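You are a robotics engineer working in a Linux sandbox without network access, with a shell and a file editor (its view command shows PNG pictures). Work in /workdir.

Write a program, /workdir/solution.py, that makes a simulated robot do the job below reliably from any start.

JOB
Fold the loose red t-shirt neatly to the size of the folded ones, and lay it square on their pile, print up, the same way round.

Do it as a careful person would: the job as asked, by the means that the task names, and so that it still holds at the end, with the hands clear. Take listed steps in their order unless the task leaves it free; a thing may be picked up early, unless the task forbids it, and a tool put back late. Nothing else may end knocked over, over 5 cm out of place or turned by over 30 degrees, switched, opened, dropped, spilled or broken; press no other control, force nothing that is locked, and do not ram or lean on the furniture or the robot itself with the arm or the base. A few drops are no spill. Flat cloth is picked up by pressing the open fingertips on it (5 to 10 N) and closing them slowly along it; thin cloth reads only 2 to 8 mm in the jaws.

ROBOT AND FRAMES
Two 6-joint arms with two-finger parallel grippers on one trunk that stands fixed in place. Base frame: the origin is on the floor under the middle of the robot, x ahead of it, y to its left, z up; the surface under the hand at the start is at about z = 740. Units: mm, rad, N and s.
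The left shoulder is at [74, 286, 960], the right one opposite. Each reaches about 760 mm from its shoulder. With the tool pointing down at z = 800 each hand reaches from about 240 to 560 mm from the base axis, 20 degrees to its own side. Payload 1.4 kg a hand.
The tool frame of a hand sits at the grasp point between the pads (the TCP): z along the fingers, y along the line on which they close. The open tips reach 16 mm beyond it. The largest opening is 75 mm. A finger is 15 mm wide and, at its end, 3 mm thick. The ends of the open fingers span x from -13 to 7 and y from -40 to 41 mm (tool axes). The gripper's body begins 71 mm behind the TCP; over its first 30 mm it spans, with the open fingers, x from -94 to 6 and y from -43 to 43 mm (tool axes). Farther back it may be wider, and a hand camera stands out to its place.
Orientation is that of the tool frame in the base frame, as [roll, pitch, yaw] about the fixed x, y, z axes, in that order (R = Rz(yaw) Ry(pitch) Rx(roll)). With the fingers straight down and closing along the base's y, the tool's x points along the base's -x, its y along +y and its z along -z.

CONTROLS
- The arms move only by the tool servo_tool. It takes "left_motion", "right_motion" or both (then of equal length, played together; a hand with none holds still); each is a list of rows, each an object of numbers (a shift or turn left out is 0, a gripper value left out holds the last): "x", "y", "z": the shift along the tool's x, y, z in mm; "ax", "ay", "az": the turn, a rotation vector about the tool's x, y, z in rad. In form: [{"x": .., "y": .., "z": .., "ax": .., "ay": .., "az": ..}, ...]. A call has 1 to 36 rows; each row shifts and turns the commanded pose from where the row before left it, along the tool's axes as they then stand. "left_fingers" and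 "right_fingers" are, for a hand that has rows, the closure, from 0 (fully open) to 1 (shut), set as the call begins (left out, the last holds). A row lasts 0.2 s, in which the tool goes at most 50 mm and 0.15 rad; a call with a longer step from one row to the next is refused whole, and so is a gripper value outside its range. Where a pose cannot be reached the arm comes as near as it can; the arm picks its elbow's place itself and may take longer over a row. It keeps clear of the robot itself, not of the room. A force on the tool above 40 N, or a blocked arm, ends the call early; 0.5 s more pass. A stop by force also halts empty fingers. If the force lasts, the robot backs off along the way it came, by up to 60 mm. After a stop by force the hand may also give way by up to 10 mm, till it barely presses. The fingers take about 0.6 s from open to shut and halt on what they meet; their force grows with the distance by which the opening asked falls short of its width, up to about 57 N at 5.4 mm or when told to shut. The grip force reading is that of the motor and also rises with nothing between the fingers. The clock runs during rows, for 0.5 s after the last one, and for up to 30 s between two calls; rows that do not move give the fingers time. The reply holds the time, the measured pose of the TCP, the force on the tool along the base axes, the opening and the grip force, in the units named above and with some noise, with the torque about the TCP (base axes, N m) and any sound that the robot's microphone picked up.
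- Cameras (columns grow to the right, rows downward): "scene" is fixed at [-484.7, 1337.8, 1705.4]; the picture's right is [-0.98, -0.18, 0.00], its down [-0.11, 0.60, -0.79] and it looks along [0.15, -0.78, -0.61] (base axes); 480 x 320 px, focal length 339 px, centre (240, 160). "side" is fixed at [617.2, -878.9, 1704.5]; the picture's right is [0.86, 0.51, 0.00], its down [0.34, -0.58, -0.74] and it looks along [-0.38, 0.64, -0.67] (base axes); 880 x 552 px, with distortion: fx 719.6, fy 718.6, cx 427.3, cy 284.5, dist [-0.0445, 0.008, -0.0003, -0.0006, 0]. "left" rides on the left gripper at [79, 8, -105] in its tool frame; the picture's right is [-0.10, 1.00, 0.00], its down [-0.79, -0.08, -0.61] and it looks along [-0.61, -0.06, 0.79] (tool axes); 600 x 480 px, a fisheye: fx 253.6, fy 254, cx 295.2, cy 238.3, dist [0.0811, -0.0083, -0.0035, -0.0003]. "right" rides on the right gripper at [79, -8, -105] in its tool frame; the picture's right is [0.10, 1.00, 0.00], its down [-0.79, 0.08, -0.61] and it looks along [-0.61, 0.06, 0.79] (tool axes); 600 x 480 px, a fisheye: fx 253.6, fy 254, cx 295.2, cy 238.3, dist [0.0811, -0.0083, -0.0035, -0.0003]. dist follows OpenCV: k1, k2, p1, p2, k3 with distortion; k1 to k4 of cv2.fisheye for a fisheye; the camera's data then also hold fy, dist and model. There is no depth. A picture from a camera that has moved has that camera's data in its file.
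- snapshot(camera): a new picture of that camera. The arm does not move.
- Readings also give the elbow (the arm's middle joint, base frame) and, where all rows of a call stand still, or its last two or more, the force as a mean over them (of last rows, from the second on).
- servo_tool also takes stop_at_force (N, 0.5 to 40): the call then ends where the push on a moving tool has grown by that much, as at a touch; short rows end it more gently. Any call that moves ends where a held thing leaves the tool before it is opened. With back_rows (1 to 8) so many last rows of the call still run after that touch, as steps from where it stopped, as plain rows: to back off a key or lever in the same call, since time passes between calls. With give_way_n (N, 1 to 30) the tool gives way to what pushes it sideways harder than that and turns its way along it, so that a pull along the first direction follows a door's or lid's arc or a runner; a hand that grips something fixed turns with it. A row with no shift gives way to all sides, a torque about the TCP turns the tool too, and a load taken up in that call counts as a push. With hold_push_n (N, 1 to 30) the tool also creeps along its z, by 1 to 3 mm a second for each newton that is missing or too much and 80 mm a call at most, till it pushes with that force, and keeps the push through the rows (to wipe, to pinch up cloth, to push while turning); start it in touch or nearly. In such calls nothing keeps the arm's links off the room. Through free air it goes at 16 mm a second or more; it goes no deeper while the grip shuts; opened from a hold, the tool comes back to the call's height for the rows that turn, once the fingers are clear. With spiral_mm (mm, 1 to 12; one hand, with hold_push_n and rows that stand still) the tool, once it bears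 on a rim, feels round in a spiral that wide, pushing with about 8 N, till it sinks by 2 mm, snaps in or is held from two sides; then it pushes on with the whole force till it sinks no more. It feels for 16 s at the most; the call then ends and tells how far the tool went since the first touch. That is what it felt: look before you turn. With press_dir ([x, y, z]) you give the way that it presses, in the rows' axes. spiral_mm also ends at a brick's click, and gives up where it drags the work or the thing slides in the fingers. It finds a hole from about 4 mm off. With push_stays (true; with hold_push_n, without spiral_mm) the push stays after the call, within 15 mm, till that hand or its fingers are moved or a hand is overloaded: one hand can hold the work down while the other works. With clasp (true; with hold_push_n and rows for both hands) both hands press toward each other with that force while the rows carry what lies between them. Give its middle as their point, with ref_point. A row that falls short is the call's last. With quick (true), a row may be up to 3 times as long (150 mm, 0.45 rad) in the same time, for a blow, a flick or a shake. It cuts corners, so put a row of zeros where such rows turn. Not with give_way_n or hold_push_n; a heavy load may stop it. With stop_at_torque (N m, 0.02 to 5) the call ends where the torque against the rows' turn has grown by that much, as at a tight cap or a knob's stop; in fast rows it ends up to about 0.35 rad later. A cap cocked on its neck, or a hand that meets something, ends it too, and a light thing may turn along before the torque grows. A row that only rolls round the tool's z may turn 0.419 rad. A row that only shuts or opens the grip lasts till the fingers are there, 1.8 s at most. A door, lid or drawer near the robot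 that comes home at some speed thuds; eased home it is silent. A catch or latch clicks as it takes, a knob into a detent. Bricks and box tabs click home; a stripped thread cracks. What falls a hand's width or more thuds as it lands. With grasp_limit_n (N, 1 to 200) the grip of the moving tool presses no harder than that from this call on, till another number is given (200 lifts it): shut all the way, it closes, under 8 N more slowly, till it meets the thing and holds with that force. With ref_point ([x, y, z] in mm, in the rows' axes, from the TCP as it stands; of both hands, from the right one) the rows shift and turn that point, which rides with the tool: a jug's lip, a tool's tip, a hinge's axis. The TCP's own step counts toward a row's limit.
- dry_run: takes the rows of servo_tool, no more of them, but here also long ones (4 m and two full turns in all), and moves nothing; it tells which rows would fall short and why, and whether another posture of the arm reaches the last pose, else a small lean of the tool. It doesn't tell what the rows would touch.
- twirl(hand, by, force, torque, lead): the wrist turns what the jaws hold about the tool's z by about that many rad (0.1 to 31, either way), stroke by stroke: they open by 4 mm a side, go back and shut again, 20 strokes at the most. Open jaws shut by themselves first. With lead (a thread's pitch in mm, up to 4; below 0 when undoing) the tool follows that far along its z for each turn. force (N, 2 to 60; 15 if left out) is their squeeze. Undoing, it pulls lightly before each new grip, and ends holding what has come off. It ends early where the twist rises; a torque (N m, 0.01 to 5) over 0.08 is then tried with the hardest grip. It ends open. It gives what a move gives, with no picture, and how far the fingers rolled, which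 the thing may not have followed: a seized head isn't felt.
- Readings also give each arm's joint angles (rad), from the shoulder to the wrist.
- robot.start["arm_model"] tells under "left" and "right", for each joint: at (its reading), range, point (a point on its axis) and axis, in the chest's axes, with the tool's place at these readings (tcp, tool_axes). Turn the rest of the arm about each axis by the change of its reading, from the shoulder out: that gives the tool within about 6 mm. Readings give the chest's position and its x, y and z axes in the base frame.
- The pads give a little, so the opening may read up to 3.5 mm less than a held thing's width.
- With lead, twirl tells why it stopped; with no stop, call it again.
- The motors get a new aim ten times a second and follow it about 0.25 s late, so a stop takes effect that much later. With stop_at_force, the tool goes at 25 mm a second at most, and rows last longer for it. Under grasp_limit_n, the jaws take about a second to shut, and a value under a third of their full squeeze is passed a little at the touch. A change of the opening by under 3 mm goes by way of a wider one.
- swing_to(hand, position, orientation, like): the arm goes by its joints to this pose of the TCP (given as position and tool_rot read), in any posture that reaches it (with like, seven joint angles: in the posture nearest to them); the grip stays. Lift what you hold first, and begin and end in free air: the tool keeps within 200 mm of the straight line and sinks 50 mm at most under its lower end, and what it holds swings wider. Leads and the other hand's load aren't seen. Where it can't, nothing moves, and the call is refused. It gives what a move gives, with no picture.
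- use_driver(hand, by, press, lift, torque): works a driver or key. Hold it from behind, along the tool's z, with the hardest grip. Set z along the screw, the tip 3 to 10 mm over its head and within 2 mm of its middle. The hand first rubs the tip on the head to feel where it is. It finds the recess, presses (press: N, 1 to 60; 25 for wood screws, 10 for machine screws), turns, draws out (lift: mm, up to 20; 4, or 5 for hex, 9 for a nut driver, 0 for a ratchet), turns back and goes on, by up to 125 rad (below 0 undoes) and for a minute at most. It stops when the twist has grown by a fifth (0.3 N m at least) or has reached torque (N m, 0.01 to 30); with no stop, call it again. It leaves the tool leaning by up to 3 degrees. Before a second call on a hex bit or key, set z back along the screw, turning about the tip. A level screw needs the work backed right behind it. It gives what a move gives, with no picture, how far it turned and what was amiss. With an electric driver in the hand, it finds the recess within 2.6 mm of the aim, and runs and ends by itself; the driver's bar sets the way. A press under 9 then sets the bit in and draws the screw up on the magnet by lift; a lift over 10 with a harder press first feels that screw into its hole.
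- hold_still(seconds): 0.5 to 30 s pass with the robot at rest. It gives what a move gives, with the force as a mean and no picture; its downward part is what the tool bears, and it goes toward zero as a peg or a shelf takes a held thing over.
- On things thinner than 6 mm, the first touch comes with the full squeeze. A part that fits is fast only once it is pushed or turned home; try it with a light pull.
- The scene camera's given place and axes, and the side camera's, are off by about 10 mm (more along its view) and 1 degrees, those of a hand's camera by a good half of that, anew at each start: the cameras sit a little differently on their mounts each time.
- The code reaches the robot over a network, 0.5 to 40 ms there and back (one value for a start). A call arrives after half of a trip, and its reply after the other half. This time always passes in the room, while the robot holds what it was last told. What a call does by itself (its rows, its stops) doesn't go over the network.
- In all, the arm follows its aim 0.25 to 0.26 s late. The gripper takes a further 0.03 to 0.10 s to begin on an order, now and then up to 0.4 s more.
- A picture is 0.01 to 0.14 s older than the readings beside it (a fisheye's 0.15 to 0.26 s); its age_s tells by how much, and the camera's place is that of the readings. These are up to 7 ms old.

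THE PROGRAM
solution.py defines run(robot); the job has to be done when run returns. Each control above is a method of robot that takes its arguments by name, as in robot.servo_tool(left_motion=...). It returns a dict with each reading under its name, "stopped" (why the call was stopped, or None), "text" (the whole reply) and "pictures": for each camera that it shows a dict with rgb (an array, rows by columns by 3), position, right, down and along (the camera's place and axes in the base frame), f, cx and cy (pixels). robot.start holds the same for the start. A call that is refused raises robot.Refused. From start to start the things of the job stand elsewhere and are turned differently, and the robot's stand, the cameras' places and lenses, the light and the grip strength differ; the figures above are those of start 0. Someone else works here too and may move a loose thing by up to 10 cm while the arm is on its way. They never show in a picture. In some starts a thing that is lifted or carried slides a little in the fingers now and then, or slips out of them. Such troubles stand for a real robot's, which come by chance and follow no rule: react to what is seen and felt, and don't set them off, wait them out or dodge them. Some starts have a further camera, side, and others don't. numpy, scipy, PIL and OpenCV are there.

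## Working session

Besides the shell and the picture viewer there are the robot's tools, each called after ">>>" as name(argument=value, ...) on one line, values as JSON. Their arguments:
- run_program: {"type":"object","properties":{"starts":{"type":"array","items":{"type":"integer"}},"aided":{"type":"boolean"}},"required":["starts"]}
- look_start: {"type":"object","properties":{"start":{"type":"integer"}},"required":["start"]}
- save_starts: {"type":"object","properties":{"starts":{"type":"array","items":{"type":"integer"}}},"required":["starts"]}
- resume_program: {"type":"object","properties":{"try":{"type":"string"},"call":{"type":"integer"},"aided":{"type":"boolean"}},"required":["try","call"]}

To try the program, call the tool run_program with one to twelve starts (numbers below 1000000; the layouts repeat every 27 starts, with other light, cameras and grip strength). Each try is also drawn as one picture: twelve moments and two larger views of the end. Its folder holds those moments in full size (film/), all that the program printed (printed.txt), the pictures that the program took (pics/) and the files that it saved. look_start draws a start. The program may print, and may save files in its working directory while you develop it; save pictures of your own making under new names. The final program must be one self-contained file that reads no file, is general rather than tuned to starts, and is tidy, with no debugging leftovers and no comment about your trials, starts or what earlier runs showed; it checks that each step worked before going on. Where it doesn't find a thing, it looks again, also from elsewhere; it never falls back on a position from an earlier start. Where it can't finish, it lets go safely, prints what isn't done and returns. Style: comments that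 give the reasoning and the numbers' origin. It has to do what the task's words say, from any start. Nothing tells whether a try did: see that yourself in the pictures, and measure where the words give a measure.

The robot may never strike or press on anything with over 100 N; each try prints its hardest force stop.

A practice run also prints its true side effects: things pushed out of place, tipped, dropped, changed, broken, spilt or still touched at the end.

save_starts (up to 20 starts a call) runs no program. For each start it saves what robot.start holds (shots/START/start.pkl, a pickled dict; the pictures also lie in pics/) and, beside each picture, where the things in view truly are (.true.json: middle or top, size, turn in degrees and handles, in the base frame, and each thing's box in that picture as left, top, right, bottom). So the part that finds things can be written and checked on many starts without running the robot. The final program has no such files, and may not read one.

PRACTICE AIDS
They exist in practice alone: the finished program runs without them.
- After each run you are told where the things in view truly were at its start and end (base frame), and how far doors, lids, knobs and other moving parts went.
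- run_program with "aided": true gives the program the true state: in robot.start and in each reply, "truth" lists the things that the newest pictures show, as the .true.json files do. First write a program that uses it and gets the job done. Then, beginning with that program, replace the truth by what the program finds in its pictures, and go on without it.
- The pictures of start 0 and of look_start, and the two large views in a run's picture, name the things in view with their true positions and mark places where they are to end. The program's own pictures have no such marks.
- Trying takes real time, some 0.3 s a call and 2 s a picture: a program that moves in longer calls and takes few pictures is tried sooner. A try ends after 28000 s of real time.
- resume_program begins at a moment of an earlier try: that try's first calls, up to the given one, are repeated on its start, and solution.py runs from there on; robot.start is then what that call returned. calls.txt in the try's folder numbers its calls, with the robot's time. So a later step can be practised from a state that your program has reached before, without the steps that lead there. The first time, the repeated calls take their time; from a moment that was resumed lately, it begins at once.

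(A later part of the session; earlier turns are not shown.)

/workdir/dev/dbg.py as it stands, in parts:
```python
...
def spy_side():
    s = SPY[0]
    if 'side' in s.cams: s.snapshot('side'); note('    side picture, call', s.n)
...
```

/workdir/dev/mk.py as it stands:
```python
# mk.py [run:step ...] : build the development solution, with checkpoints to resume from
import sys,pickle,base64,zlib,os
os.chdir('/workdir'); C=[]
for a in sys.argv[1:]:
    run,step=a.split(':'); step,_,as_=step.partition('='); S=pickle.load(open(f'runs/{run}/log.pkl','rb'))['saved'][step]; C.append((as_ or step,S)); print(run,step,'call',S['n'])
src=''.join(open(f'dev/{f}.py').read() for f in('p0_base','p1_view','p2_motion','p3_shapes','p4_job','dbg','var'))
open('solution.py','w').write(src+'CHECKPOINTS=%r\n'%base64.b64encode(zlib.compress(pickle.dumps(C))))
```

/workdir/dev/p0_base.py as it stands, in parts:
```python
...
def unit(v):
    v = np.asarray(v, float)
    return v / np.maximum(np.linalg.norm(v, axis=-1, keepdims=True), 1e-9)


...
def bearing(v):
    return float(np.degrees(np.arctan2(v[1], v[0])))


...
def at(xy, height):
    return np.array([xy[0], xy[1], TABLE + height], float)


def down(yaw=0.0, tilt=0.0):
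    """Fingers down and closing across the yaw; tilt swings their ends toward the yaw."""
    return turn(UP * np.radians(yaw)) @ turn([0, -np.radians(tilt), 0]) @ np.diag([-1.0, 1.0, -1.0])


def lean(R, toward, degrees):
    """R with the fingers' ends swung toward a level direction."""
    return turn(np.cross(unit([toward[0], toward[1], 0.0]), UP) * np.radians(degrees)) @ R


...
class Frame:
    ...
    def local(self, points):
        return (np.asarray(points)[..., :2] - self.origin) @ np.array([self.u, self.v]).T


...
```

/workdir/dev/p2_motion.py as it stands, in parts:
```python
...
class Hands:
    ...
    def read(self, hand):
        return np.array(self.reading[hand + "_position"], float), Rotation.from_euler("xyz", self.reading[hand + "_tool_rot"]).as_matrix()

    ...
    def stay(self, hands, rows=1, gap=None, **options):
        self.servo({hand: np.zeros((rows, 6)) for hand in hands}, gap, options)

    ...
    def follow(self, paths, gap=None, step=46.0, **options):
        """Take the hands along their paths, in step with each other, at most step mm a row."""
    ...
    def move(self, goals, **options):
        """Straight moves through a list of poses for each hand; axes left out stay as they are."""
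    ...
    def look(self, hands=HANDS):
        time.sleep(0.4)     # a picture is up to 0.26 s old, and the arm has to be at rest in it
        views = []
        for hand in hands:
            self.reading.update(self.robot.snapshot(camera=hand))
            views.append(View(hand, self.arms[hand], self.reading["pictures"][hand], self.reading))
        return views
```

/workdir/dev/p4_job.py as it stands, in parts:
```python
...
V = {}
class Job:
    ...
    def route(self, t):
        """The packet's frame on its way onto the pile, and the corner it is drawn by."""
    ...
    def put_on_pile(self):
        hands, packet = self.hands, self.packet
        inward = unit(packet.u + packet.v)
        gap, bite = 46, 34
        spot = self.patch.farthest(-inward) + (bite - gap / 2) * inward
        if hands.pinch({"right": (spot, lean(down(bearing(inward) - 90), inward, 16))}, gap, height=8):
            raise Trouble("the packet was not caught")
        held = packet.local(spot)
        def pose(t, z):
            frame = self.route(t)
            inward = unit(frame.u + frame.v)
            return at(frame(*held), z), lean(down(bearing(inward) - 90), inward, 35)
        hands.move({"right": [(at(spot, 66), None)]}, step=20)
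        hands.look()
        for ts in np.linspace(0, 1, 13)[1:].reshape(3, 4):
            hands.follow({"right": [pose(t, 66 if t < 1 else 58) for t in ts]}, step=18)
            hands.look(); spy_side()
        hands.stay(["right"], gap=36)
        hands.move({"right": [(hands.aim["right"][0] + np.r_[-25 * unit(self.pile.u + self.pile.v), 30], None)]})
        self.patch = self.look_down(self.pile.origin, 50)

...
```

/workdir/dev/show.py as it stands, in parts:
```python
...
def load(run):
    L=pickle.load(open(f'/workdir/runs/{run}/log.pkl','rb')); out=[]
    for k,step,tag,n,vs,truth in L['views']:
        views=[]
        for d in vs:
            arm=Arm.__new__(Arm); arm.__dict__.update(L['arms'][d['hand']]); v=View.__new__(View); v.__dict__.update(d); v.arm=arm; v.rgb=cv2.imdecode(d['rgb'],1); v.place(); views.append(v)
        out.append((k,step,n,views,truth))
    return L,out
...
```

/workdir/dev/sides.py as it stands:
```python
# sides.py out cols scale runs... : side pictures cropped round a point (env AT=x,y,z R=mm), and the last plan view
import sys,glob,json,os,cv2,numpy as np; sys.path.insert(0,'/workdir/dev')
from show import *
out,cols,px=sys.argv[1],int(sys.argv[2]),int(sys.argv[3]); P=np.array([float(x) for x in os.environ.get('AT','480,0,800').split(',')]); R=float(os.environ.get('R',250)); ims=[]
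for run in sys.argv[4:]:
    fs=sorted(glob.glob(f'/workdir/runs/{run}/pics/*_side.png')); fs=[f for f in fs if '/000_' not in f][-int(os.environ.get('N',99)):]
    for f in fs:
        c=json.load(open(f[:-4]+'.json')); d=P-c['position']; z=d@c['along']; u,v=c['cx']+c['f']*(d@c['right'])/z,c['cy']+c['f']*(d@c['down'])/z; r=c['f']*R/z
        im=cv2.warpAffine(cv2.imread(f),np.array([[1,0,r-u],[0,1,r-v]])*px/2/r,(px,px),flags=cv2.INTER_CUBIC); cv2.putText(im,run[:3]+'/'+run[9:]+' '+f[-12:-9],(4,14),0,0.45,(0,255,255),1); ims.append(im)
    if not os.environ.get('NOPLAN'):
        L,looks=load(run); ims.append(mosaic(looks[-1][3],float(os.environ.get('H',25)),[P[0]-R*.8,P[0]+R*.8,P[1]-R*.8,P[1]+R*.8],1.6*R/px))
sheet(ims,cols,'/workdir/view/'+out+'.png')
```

View /workdir/view/a.png

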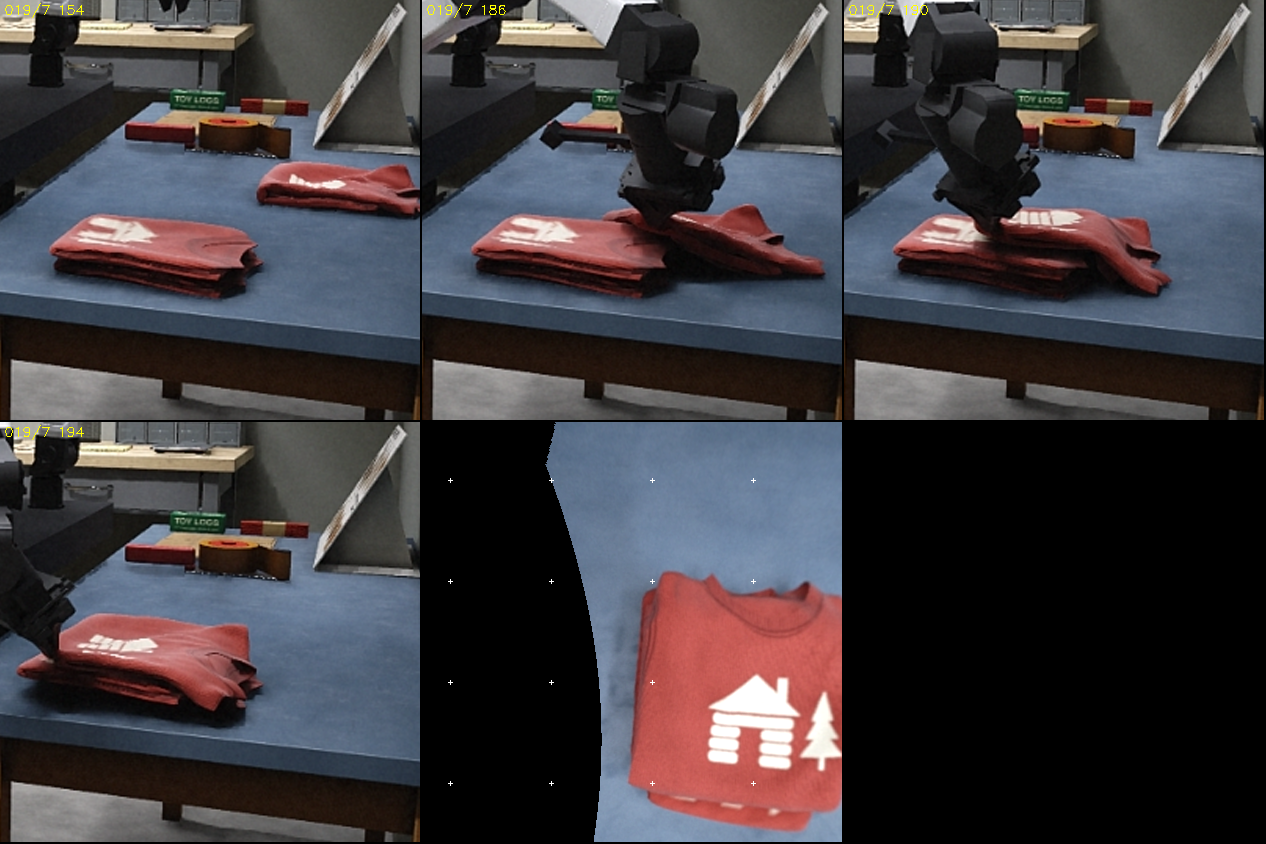

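View /workdir/view/b.png

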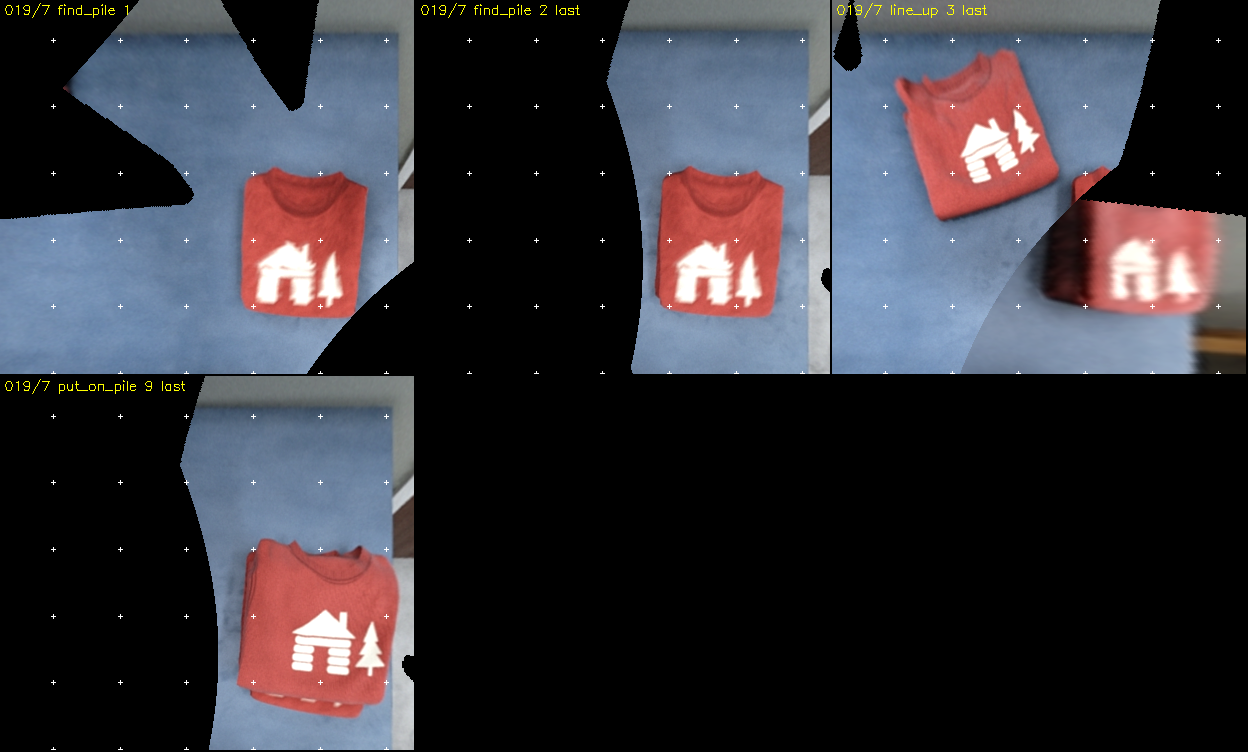

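```bash
cd /workdir; python3 - <<'E'
import pickle
L=pickle.load(open('runs/019_start7/log.pkl','rb'))
for k,step,tag,n,vs,T in L['views']:
    a=T['folded red t-shirt']; b=T['red t-shirt']
    print(k,step,n,a['centre'],a.get('yaw_deg',a.get('turn')),b['centre'],b['top_z'],b['neck'])
print(T)
E
RAW=1 CROP=40,0,560,400 python3 dev/show.py a 3 1.25 'put_on_pile [4-9]' 019_start7
```

```text
1 find_pile 130 [399.0, -470.0, 771.0] None [589.0, 23.0, 752.0] 784.0 [709.0, 16.0, 742.0]
2 find_pile 132 [399.0, -470.0, 771.0] None [589.0, 23.0, 752.0] 784.0 [709.0, 16.0, 742.0]
3 line_up 144 [399.0, -470.0, 771.0] None [564.0, -236.0, 751.0] 784.0 [675.0, -194.0, 742.0]
4 put_on_pile 152 [399.0, -470.0, 771.0] None [549.0, -256.0, 757.0] 812.0 [662.0, -219.0, 742.0]
5 put_on_pile 155 [399.0, -470.0, 771.0] None [531.0, -351.0, 762.0] 813.0 [641.0, -308.0, 742.0]
6 put_on_pile 159 [399.0, -470.0, 771.0] None [469.0, -427.0, 779.0] 813.0 [569.0, -418.0, 742.0]
7 put_on_pile 163 [368.0, -488.0, 771.0] None [389.0, -484.0, 790.0] 813.0 [495.0, -500.0, 763.0]
8 put_on_pile 168 [368.0, -488.0, 771.0] None [389.0, -484.0, 790.0] 811.0 [493.0, -503.0, 764.0]
9 put_on_pile 170 [368.0, -488.0, 771.0] None [389.0, -484.0, 790.0] 811.0 [493.0, -503.0, 764.0]
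{'red t-shirt': {'name': 'red t-shirt', 'centre': [389.0, -484.0, 790.0], 'corners': [[280.0, -564.0, 800.0], [481.0, -601.0, 761.0], [498.0, -404.0, 802.0], [302.0, -373.0, 791.0]], 'top_z': 811.0, 'own_corners': [[477.0, -414.0, 787.0], [455.0, -502.0, 788.0], [465.0, -452.0, 791.0], [421.0, -487.0, 786.0]], 'lies_open': 0.31, 'neck': [493.0, -503.0, 764.0]}, 'folded red t-shirt': {'name': 'folded red t-shirt', 'centre': [368.0, -488.0, 771.0], 'size': [189.0, 229.0, 21.0], 'yaw': -100.0, 'tilt': 0, 'foot_top_z': [761.0, 782.0]}, 'folded red t-shirt2': {'name': 'folded red t-shirt', 'centre': [408.0, -472.0, 750.0], 'size': [189.0, 229.0, 21.0], 'yaw': -97.0, 'tilt': 0, 'foot_top_z': [738.0, 762.0]}, 'red tape gun': {'name': 'red tape gun', 'centre': [356.0, 385.0, 769.0], 'size': [307.0, 125.0, 58.0], 'yaw': 0.0, 'tilt': 0, 'foot_top_z': [740.0, 798.0], 'handles': [[262.0, 368.0, 769.0]]}, 'brown carton right wall': {'name': 'brown carton right wall', 'centre': [337.0, 565.0, 744.0], 'moves': 'turns', 'axis': [-1.0, 0.0, 0.0], 'pivot': [337.0, 635.0, 743.0], 'now': 2.0, 'shut_open': [90.0, 0.0]}, 'brown carton right bottom flap': {'name': 'brown carton right bottom flap', 'centre': [260.0, 565.0, 744.0], 'handles': [[232.0, 587.0, 743.0]], 'moves': 'turns', 'axis': [0.0, 1.0, -0.03], 'pivot': [295.0, 565.0, 744.0], 'now': -0.0, 'shut_open': [90.0, 0.0]}, 'brown carton right top flap': {'name': 'brown carton right top flap', 'centre': [414.0, 565.0, 744.0], 'handles': [[442.0, 565.0, 744.0]], 'moves': 'turns', 'axis': [0.0, -1.0, 0.03], 'pivot': [379.0, 565.0, 744.0], 'now': -0.0, 'shut_open': [90.0, 0.0]}, 'brown carton back wall': {'name': 'brown carton back wall', 'centre': [337.0, 600.0, 751.0], 'moves': 'turns', 'axis': [-1.0, 0.0, 0.0], 'pivot': [337.0, 495.0, 749.0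], 'now': 178.0, 'shut_open': [90.0, 0.0]}, 'brown carton back bottom flap': {'name': 'brown carton back bottom flap', 'centre': [256.0, 600.0, 751.0], 'handles': [[228.0, 566.0, 751.0]], 'moves': 'turns', 'axis': [0.0, -1.0, 0.0], 'pivot': [291.0, 600.0, 751.0], 'now': 0.0, 'shut_open': [90.0, 0.0]}, 'brown carton back top flap': {'name': 'brown carton back top flap', 'centre': [418.0, 600.0, 751.0], 'handles': [[446.0, 600.0, 751.0]], 'moves': 'turns', 'axis': [0.0, 1.0, 0.0], 'pivot': [383.0, 600.0, 751.0], 'now': 0.0, 'shut_open': [90.0, 0.0]}}
```

View /workdir/view/a.png

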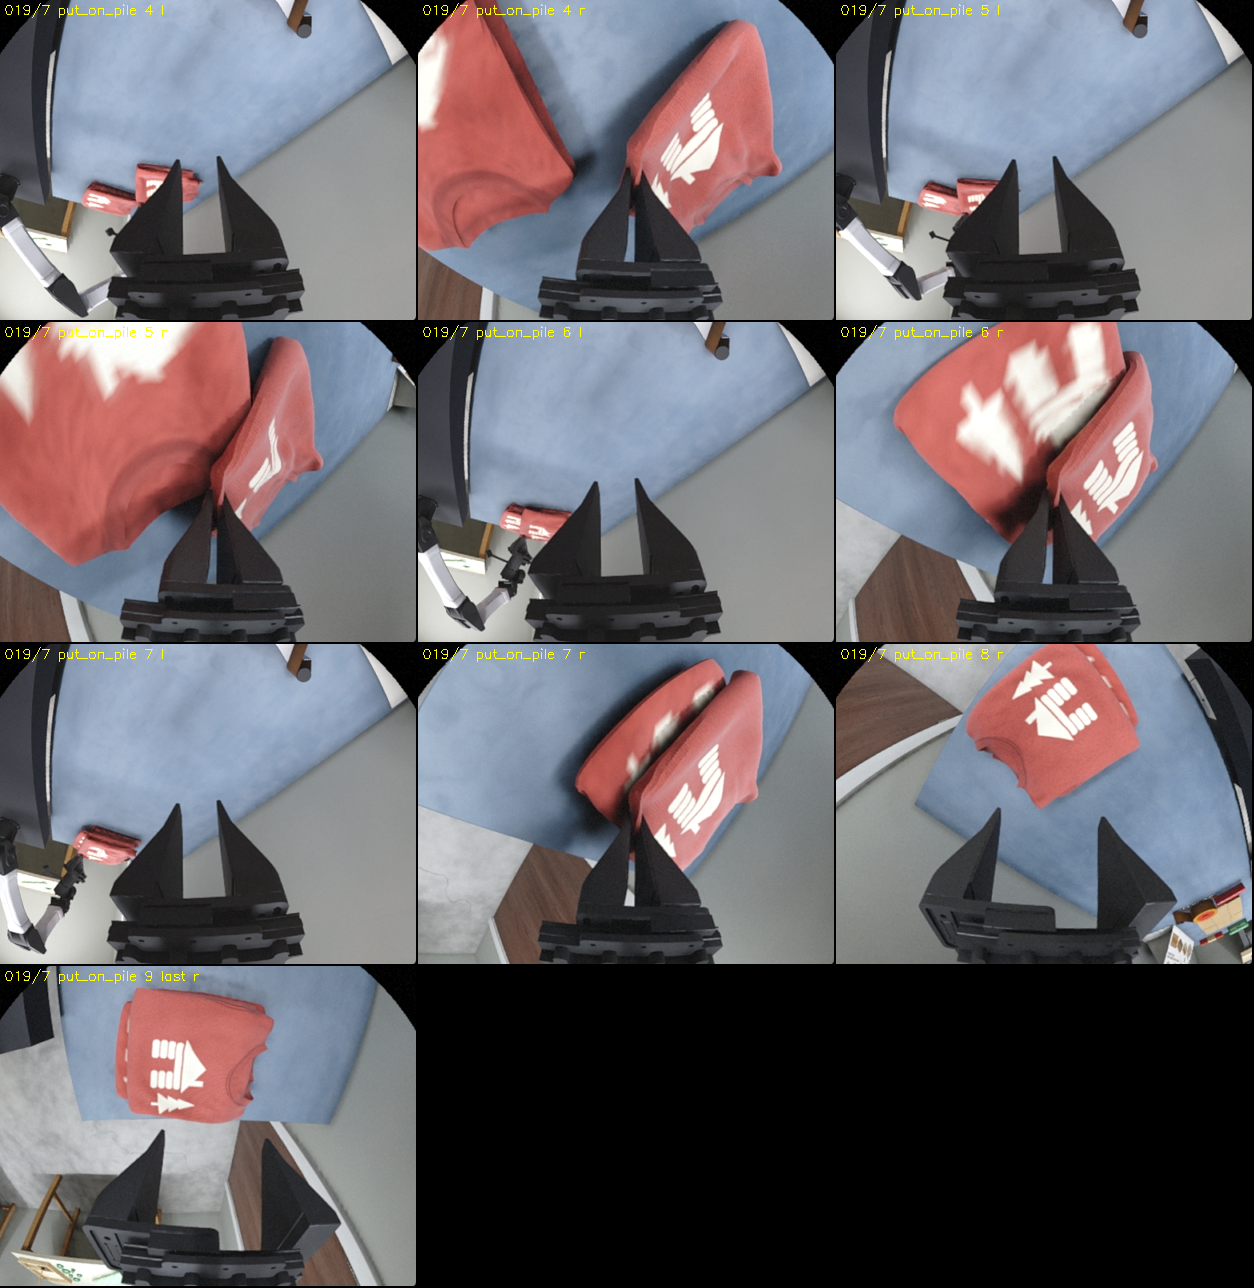

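```bash
cd /workdir; python3 - <<'E'
s=open('dev/p4_job.py').read()
a=s.index('        held = packet.local(spot)\n'); b=s.index('        hands.stay(["right"], gap=36)')
new='''        held = packet.local(spot)
        def pose(frame, s, z, tilt):
            inward = unit(-frame(*held) + frame.origin)
            return at(frame(*held) + s * inward, z), lean(down(bearing(inward) - 90), inward, tilt)
        hands.move({"right": [pose(packet, 5, 70, 20), pose(packet, 60, 200, 10), pose(packet, 110, 350, 0)]}, step=25)
        hands.look(["right"]); spy_side()
        hands.move({"right": [pose(self.pile, 350, 340, 0)]}, step=25)
        hands.look(["right"]); spy_side()
        hands.move({"right": [pose(self.pile, 270, 270, 5), pose(self.pile, 190, 205, 15)]}, step=22)
        hands.look(["right"]); spy_side()
        hands.move({"right": [pose(self.pile, 50, 100, 30), pose(self.pile, 0, 62, 35)]}, step=22)
        hands.look(["right"]); spy_side()
'''
open('dev/p4_job.py','w').write(s[:a]+new+s[b:])
E
python3 dev/mk.py 019_start7:put_on_pile
```

```text
019_start7 put_on_pile call 144
```

>>> resume_program(try="019_start7", call=144, aided=true)

```text
start 7: the program ran to its end; ended at 209 s after 23 calls; force stops 0; side effects: none; picture: runs/020_start7/film.png
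truly, at the start (base frame, mm): red t-shirt middle [378.0, -34.0, 744.0], its own corners (two of the hem, then the upper outer ends) [[235.0, 197.0, 756.0], [327.0, -121.0, 749.0], [416.0, -299.0, 743.0], [454.0, -9.0, 749.0]], the middle of its top edge [567.0, -78.0, 742.0], 81% lying open; folded red t-shirt middle [399.0, -470.0, 771.0], turned -94.0 degrees; folded red t-shirt middle [409.0, -471.0, 750.0], turned -97.0 degrees; red tape gun middle [356.0, 385.0, 769.0], turned 0.0 degrees
truly, at the end (base frame, mm): red t-shirt middle [386.0, -470.0, 790.0], its own corners (two of the hem, then the upper outer ends) [[476.0, -391.0, 785.0], [441.0, -488.0, 795.0], [462.0, -456.0, 787.0], [453.0, -299.0, 750.0]], the middle of its top edge [505.0, -518.0, 786.0], 38% lying open; folded red t-shirt middle [399.0, -470.0, 771.0], turned -94.0 degrees; folded red t-shirt middle [409.0, -471.0, 750.0], turned -97.0 degrees; red tape gun middle [356.0, 385.0, 769.0], turned 0.0 degrees
```

```bash
cd /workdir; cut -c1-200 runs/020_start7/trace.txt | tail -n +3; AT=480,-380,880 R=290 NOPLAN=1 python3 dev/sides.py a 4 315 020_start7; RAW=1 CROP=40,0,560,400 python3 dev/show.py b 4 1.65 'put_on_pile' 020_start7; python3 -c "
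import cv2,numpy as np
a=cv2.imread('view/a.png');b=cv2.imread('view/b.png');w=max(a.shape[1],b.shape[1]);cv2.imwrite('view/a.png',np.vstack([np.pad(i,((0,0),(0,w-i.shape[1]),(0,0))) for i in(a,b)]))"
```

```text
== put_on_pile after call 144
145 t=180.4 r=   2 put_on_pile.pinch.touch.travel | r n11 [ 508 -351   38] off[ 2 -2 13] F[0 0 1] g46.1 
146 t=181.2 r=   4 put_on_pile.pinch.touch.settle | r n1 [ 505 -350   23] off[ 1 -3 12] F[1 0 0] g46.1 
147 t=183.3 r=  17 put_on_pile.pinch.touch.stay.stay | r n8 [ 509 -346   14] off[4 1 3] F[-2  0  2] g45.7 
148 t=186.0 r=  36 put_on_pile.pinch.stay.stay | r n1 [ 512 -338    7] off[ 7  8 -4] F[-2  0  5] g6.8 
149 t=186.8 r=  41 put_on_pile.pinch.lift_off | r n1 [ 509 -337   10] off[ 4  9 -9] F[0 0 1] g6.5 
150 t=190.3 r=  64 put_on_pile | r n15 [ 550 -258  349] off[-6 -7 -1] F[0 0 0] g6.1 
    side picture, call 152
153 t=192.4 r=  79 put_on_pile | r n5 [ 561 -338  335] off[-6 -2 -5] F[-4  0 -3] g6.1 
    side picture, call 155
156 t=195.4 r= 104 put_on_pile | r n10 [ 437 -438  199] off[-4 -3 -5] F[ 2 -1  0] g6.1 
    side picture, call 158
159 t=198.9 r= 136 put_on_pile | r n12 [ 290 -554   62] off[-2 -1  0] F[0 2 0] g6.1 
    side picture, call 161
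162 t=200.3 r= 152 put_on_pile.stay.stay | r n1 [ 289 -555   62] off[-3 -2  0] F[1 0 1] g36.0 
163 t=201.1 r= 155 put_on_pile | r n1 [ 272 -571   87] off[-2 -2 -5] F[0 1 0] g36.0 
164 t=204.0 r= 157 put_on_pile.look_down.travel | r n12 [ 407 -463  256] off[-3 -4 -9] F[2 0 1] g74.9 
166 t=208.5 r= 164 put_on_pile.look_down.travel | r n17 [ 395 -497  260] off[ 2 -5 -5] F[0 0 0] g74.9 
    {'shirt': ([546.0, -207.0], -93.7), 'front': 154.0, 'free': [-375.0, 325.1], 'strip': ([455.0, 6.0], 184.5), 'length': 225.0, 'width': 203.6, 'packet': ([566.0, -233.0], 19.0), 'pile': ([395.0, -4
    TRUTH ('own_corners', [[476.0, -391.0, 785.0], [441.0, -488.0, 795.0], [462.0, -456.0, 787.0], [453.0, -299.0, 750.0]]) ('neck', [505.0, -518.0, 786.0]) ('top_z', 820.0)
```

View /workdir/view/a.png

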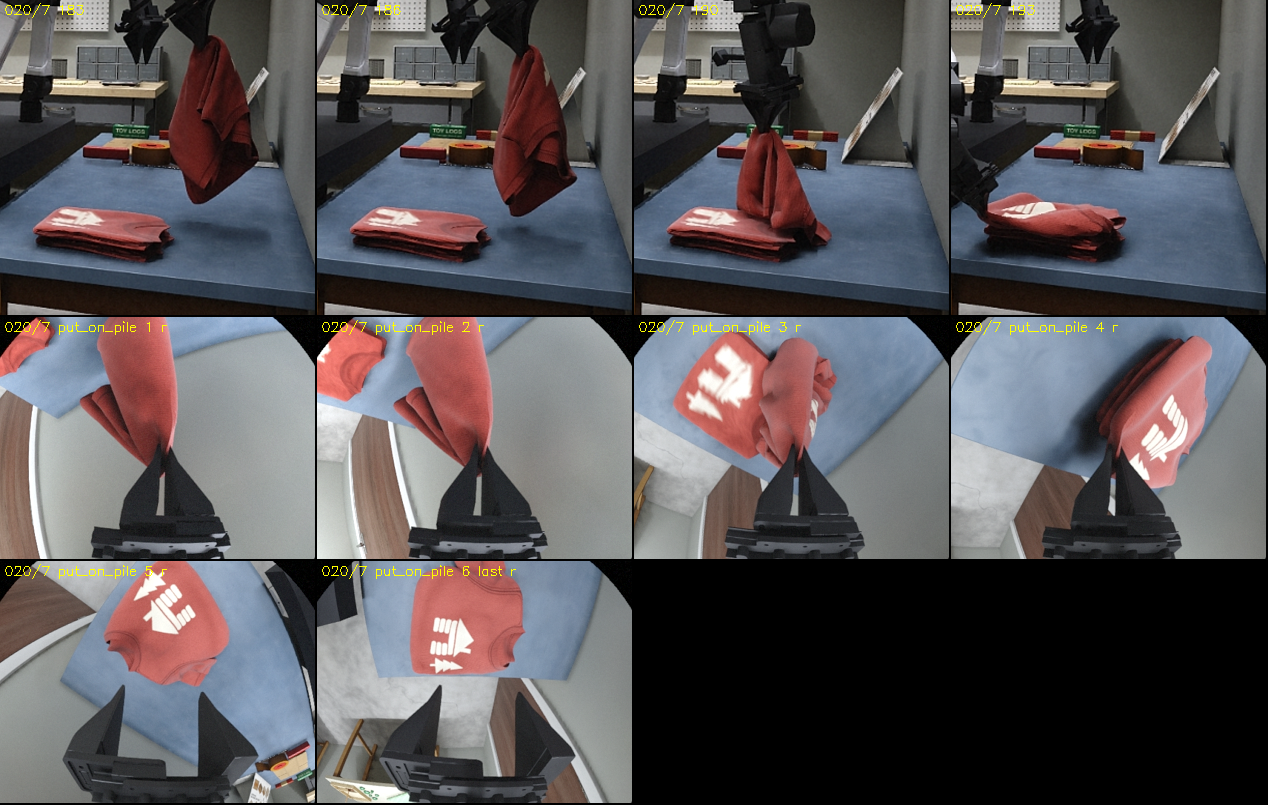

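```bash
cd /workdir; python3 - <<'E'
s=open('dev/p4_job.py').read()
a=s.index('        held = packet.local(spot)\n'); b=s.index('        hands.stay(["right"], gap=36)')
new='''        held = packet.local(spot)
        def pose(t):
            frame = self.route(t)
            inward = unit(frame.u + frame.v)
            return at(frame(*held), np.interp(t, *V.get("lift", ((0, 0.4, 0.7, 0.92, 1), (66, 70, 105, 105, 60))))), lean(down(bearing(inward) - 90), inward, 35)
        hands.move({"right": [(at(spot, 66), None)]}, step=20)
        for ts in np.split(np.linspace(0, 1, 25)[1:], (16, 19, 22)):
            hands.follow({"right": [pose(t) for t in ts]}, step=18)
            hands.look(["right"]); spy_side()
'''
open('dev/p4_job.py','w').write(s[:a]+new+s[b:])
E
cat > dev/pile.py <<'E'
import pickle,sys
for r in sys.argv[1:]:
    L=pickle.load(open(f'/workdir/runs/{r}/log.pkl','rb'))
    for k,step,tag,n,vs,T in L['views']:
        a=T.get('folded red t-shirt',{}); b=T['red t-shirt']
        print(r,k,step,n,a.get('centre'),a.get('yaw'),'|',b['centre'],b['top_z'],'neck',b['neck'],b['corners'])
E
python3 dev/mk.py 019_start7:put_on_pile
```

```text
019_start7 put_on_pile call 144
```

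>>> resume_program(try="019_start7", call=144, aided=true)

```text
start 7: the program ran to its end; ended at 207 s after 24 calls; force stops 0; side effects: none; picture: runs/021_start7/film.png
truly, at the start (base frame, mm): red t-shirt middle [378.0, -34.0, 744.0], its own corners (two of the hem, then the upper outer ends) [[235.0, 197.0, 756.0], [327.0, -121.0, 749.0], [416.0, -299.0, 743.0], [454.0, -9.0, 749.0]], the middle of its top edge [567.0, -78.0, 742.0], 81% lying open; folded red t-shirt middle [399.0, -470.0, 771.0], turned -94.0 degrees; folded red t-shirt middle [409.0, -471.0, 750.0], turned -97.0 degrees; red tape gun middle [356.0, 385.0, 769.0], turned 0.0 degrees
truly, at the end (base frame, mm): red t-shirt middle [388.0, -490.0, 791.0], its own corners (two of the hem, then the upper outer ends) [[474.0, -422.0, 791.0], [452.0, -509.0, 787.0], [465.0, -457.0, 790.0], [418.0, -493.0, 786.0]], the middle of its top edge [508.0, -507.0, 783.0], 32% lying open; folded red t-shirt middle [397.0, -472.0, 771.0], turned -95.0 degrees; folded red t-shirt middle [409.0, -471.0, 750.0], turned -97.0 degrees; red tape gun middle [356.0, 385.0, 769.0], turned 0.0 degrees
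```

```bash
cd /workdir; python3 dev/pile.py 021_start7; AT=450,-420,790 R=220 NOPLAN=1 python3 dev/sides.py a 4 315 021_start7; RAW=1 CROP=40,0,560,400 python3 dev/show.py b 4 1.65 'put_on_pile' 021_start7; cat > dev/ab.py <<'E'
import cv2,numpy as np
a=cv2.imread('/workdir/view/a.png');b=cv2.imread('/workdir/view/b.png');w=max(a.shape[1],b.shape[1]);cv2.imwrite('/workdir/view/a.png',np.vstack([np.pad(i,((0,0),(0,w-i.shape[1]),(0,0))) for i in(a,b)]))
E
python3 dev/ab.py
```

```text
021_start7 1 put_on_pile 152 [399.0, -470.0, 771.0] -94.0 | [469.0, -434.0, 788.0] 848.0 neck [569.0, -430.0, 742.0] [[365.0, -348.0, 775.0], [387.0, -520.0, 847.0], [573.0, -532.0, 743.0], [558.0, -333.0, 775.0]]
021_start7 2 put_on_pile 155 [397.0, -472.0, 771.0] -95.0 | [438.0, -459.0, 797.0] 853.0 neck [528.0, -465.0, 749.0] [[338.0, -362.0, 787.0], [349.0, -539.0, 851.0], [531.0, -564.0, 753.0], [538.0, -366.0, 792.0]]
021_start7 3 put_on_pile 158 [397.0, -472.0, 771.0] -95.0 | [403.0, -480.0, 798.0] 853.0 neck [517.0, -492.0, 771.0] [[309.0, -552.0, 851.0], [498.0, -590.0, 760.0], [506.0, -398.0, 811.0], [311.0, -373.0, 795.0]]
021_start7 4 put_on_pile 161 [397.0, -472.0, 771.0] -95.0 | [388.0, -490.0, 792.0] 820.0 neck [508.0, -507.0, 783.0] [[284.0, -562.0, 816.0], [492.0, -594.0, 773.0], [495.0, -411.0, 812.0], [302.0, -379.0, 795.0]]
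021_start7 5 put_on_pile 166 [397.0, -472.0, 771.0] -95.0 | [388.0, -490.0, 791.0] 820.0 neck [508.0, -507.0, 783.0] [[278.0, -570.0, 800.0], [491.0, -594.0, 772.0], [496.0, -411.0, 812.0], [302.0, -378.0, 784.0]]
021_start7 6 put_on_pile 168 [397.0, -472.0, 771.0] -95.0 | [388.0, -490.0, 791.0] 820.0 neck [508.0, -507.0, 783.0] [[278.0, -570.0, 800.0], [491.0, -594.0, 772.0], [496.0, -411.0, 812.0], [302.0, -378.0, 784.0]]
```

View /workdir/view/a.png

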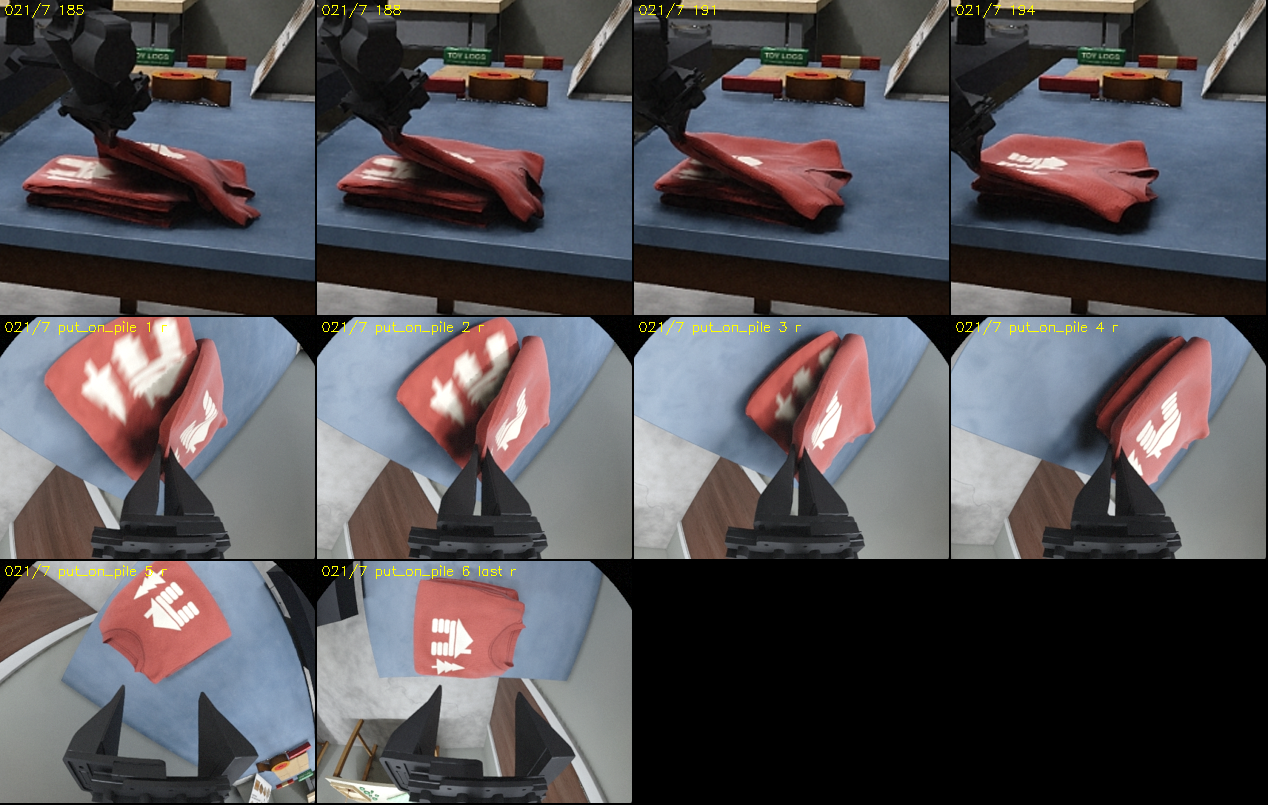

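```bash
cd /workdir; BOX=180,720,-300,300 H=8 python3 dev/show.py a 4 1.9 'bring_near.*last|turn_over.*last|fold_side.*last|turn_strip.*last' 011_start0 011_start7; grep -A3 -E "TRUTH|^==" runs/011_start7/trace.txt | grep -E "TRUTH|^==|^    \{" | cut -c1-330
```

```text
== survey after call 0
    TRUTH ('own_corners', [[235.0, 197.0, 756.0], [327.0, -121.0, 749.0], [416.0, -299.0, 743.0], [454.0, -9.0, 749.0]]) ('neck', [567.0, -78.0, 742.0]) ('top_z', 759.0)
== bring_near after call 27
    TRUTH ('own_corners', [[534.0, 262.0, 755.0], [406.0, -43.0, 750.0], [363.0, -238.0, 743.0], [574.0, -35.0, 748.0]]) ('neck', [618.0, -158.0, 742.0]) ('top_z', 758.0)
== take_shoulder after call 37
    TRUTH ('own_corners', [[536.0, 259.0, 755.0], [409.0, -44.0, 750.0], [378.0, -240.0, 742.0], [571.0, -40.0, 748.0]]) ('neck', [611.0, -166.0, 742.0]) ('top_z', 759.0)
== open_hem after call 45
    TRUTH ('own_corners', [[486.0, 285.0, 744.0], [234.0, 98.0, 751.0], [366.0, -219.0, 741.0], [550.0, -37.0, 748.0]]) ('neck', [596.0, -160.0, 742.0]) ('top_z', 758.0)
== take_hem after call 56
    TRUTH ('own_corners', [[469.0, 284.0, 744.0], [238.0, 103.0, 748.0], [366.0, -219.0, 741.0], [550.0, -37.0, 748.0]]) ('neck', [596.0, -160.0, 742.0]) ('top_z', 759.0)
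== turn_over after call 62
    TRUTH ('own_corners', [[401.0, 230.0, 742.0], [549.0, 207.0, 746.0], [474.0, -139.0, 749.0], [303.0, -108.0, 743.0]]) ('neck', [538.0, -208.0, 742.0]) ('top_z', 759.0)
== fold_side after call 75
    TRUTH ('own_corners', [[444.0, 228.0, 753.0], [540.0, 212.0, 746.0], [468.0, -135.0, 746.0], [556.0, -96.0, 760.0]]) ('neck', [534.0, -203.0, 742.0]) ('top_z', 761.0)
== turn_strip after call 94
    TRUTH ('own_corners', [[671.0, 96.0, 752.0], [656.0, 3.0, 746.0], [317.0, 53.0, 746.0], [356.0, -34.0, 760.0]]) ('neck', [248.0, -13.0, 742.0]) ('top_z', 761.0)
== fold_across after call 104
```

View /workdir/view/a.png

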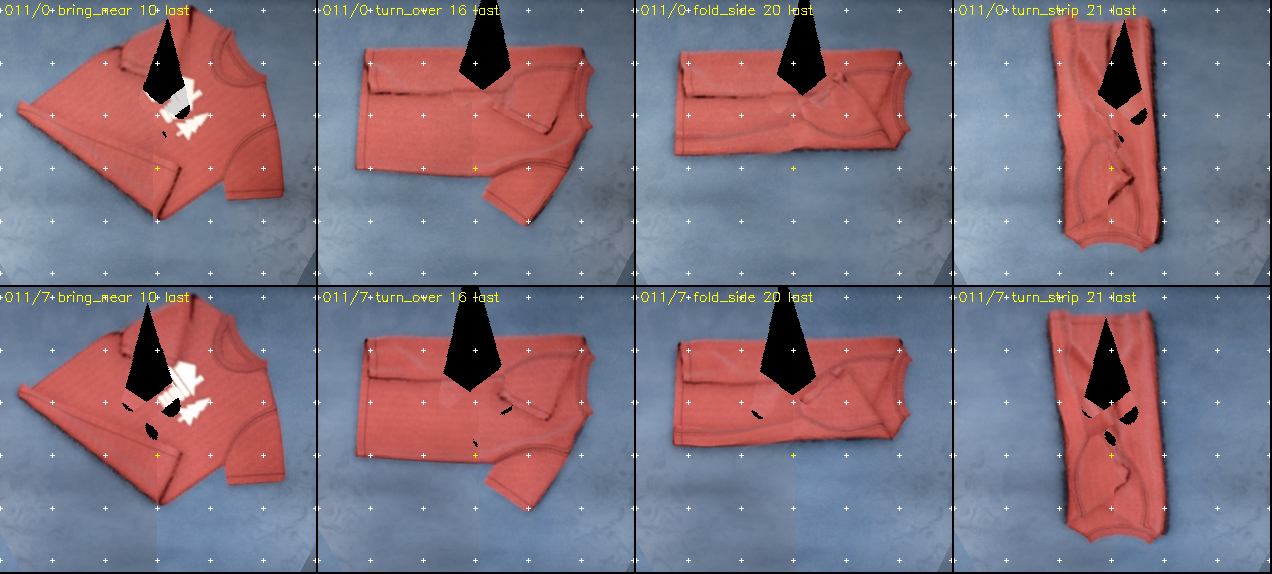

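```bash
cd /workdir; python3 dev/pile.py 011_start7 | cut -c1-60 | sed -n '10,22p'; RAW=1 CROP=60,20,540,380 python3 dev/show.py a 3 1.15 'take_hem|turn_over 1[45]|open_hem.*last' 011_start7; BOX=350,680,60,280 H=8 python3 dev/show.py b 3 0.53 'turn_over.*last' 011_start0 011_start7;
```

```text
011_start7 10 bring_near 37 [399.0, -470.0, 771.0] -94.0 | [
011_start7 11 take_shoulder 43 [399.0, -470.0, 771.0] -94.0 
011_start7 12 open_hem 56 [399.0, -470.0, 771.0] -94.0 | [47
011_start7 13 take_hem 60 [399.0, -470.0, 771.0] -94.0 | [47
011_start7 14 turn_over 68 [399.0, -470.0, 771.0] -94.0 | [5
011_start7 15 turn_over 71 [399.0, -470.0, 771.0] -94.0 | [5
011_start7 16 turn_over 75 [399.0, -470.0, 771.0] -94.0 | [5
011_start7 17 fold_side 81 [399.0, -470.0, 771.0] -94.0 | [5
011_start7 18 fold_side 87 [399.0, -470.0, 771.0] -94.0 | [5
011_start7 19 fold_side 90 [399.0, -470.0, 771.0] -94.0 | [5
011_start7 20 fold_side 94 [399.0, -470.0, 771.0] -94.0 | [5
011_start7 21 turn_strip 104 [399.0, -470.0, 771.0] -94.0 | 
011_start7 22 fold_across 109 [399.0, -470.0, 771.0] -94.0 |
```

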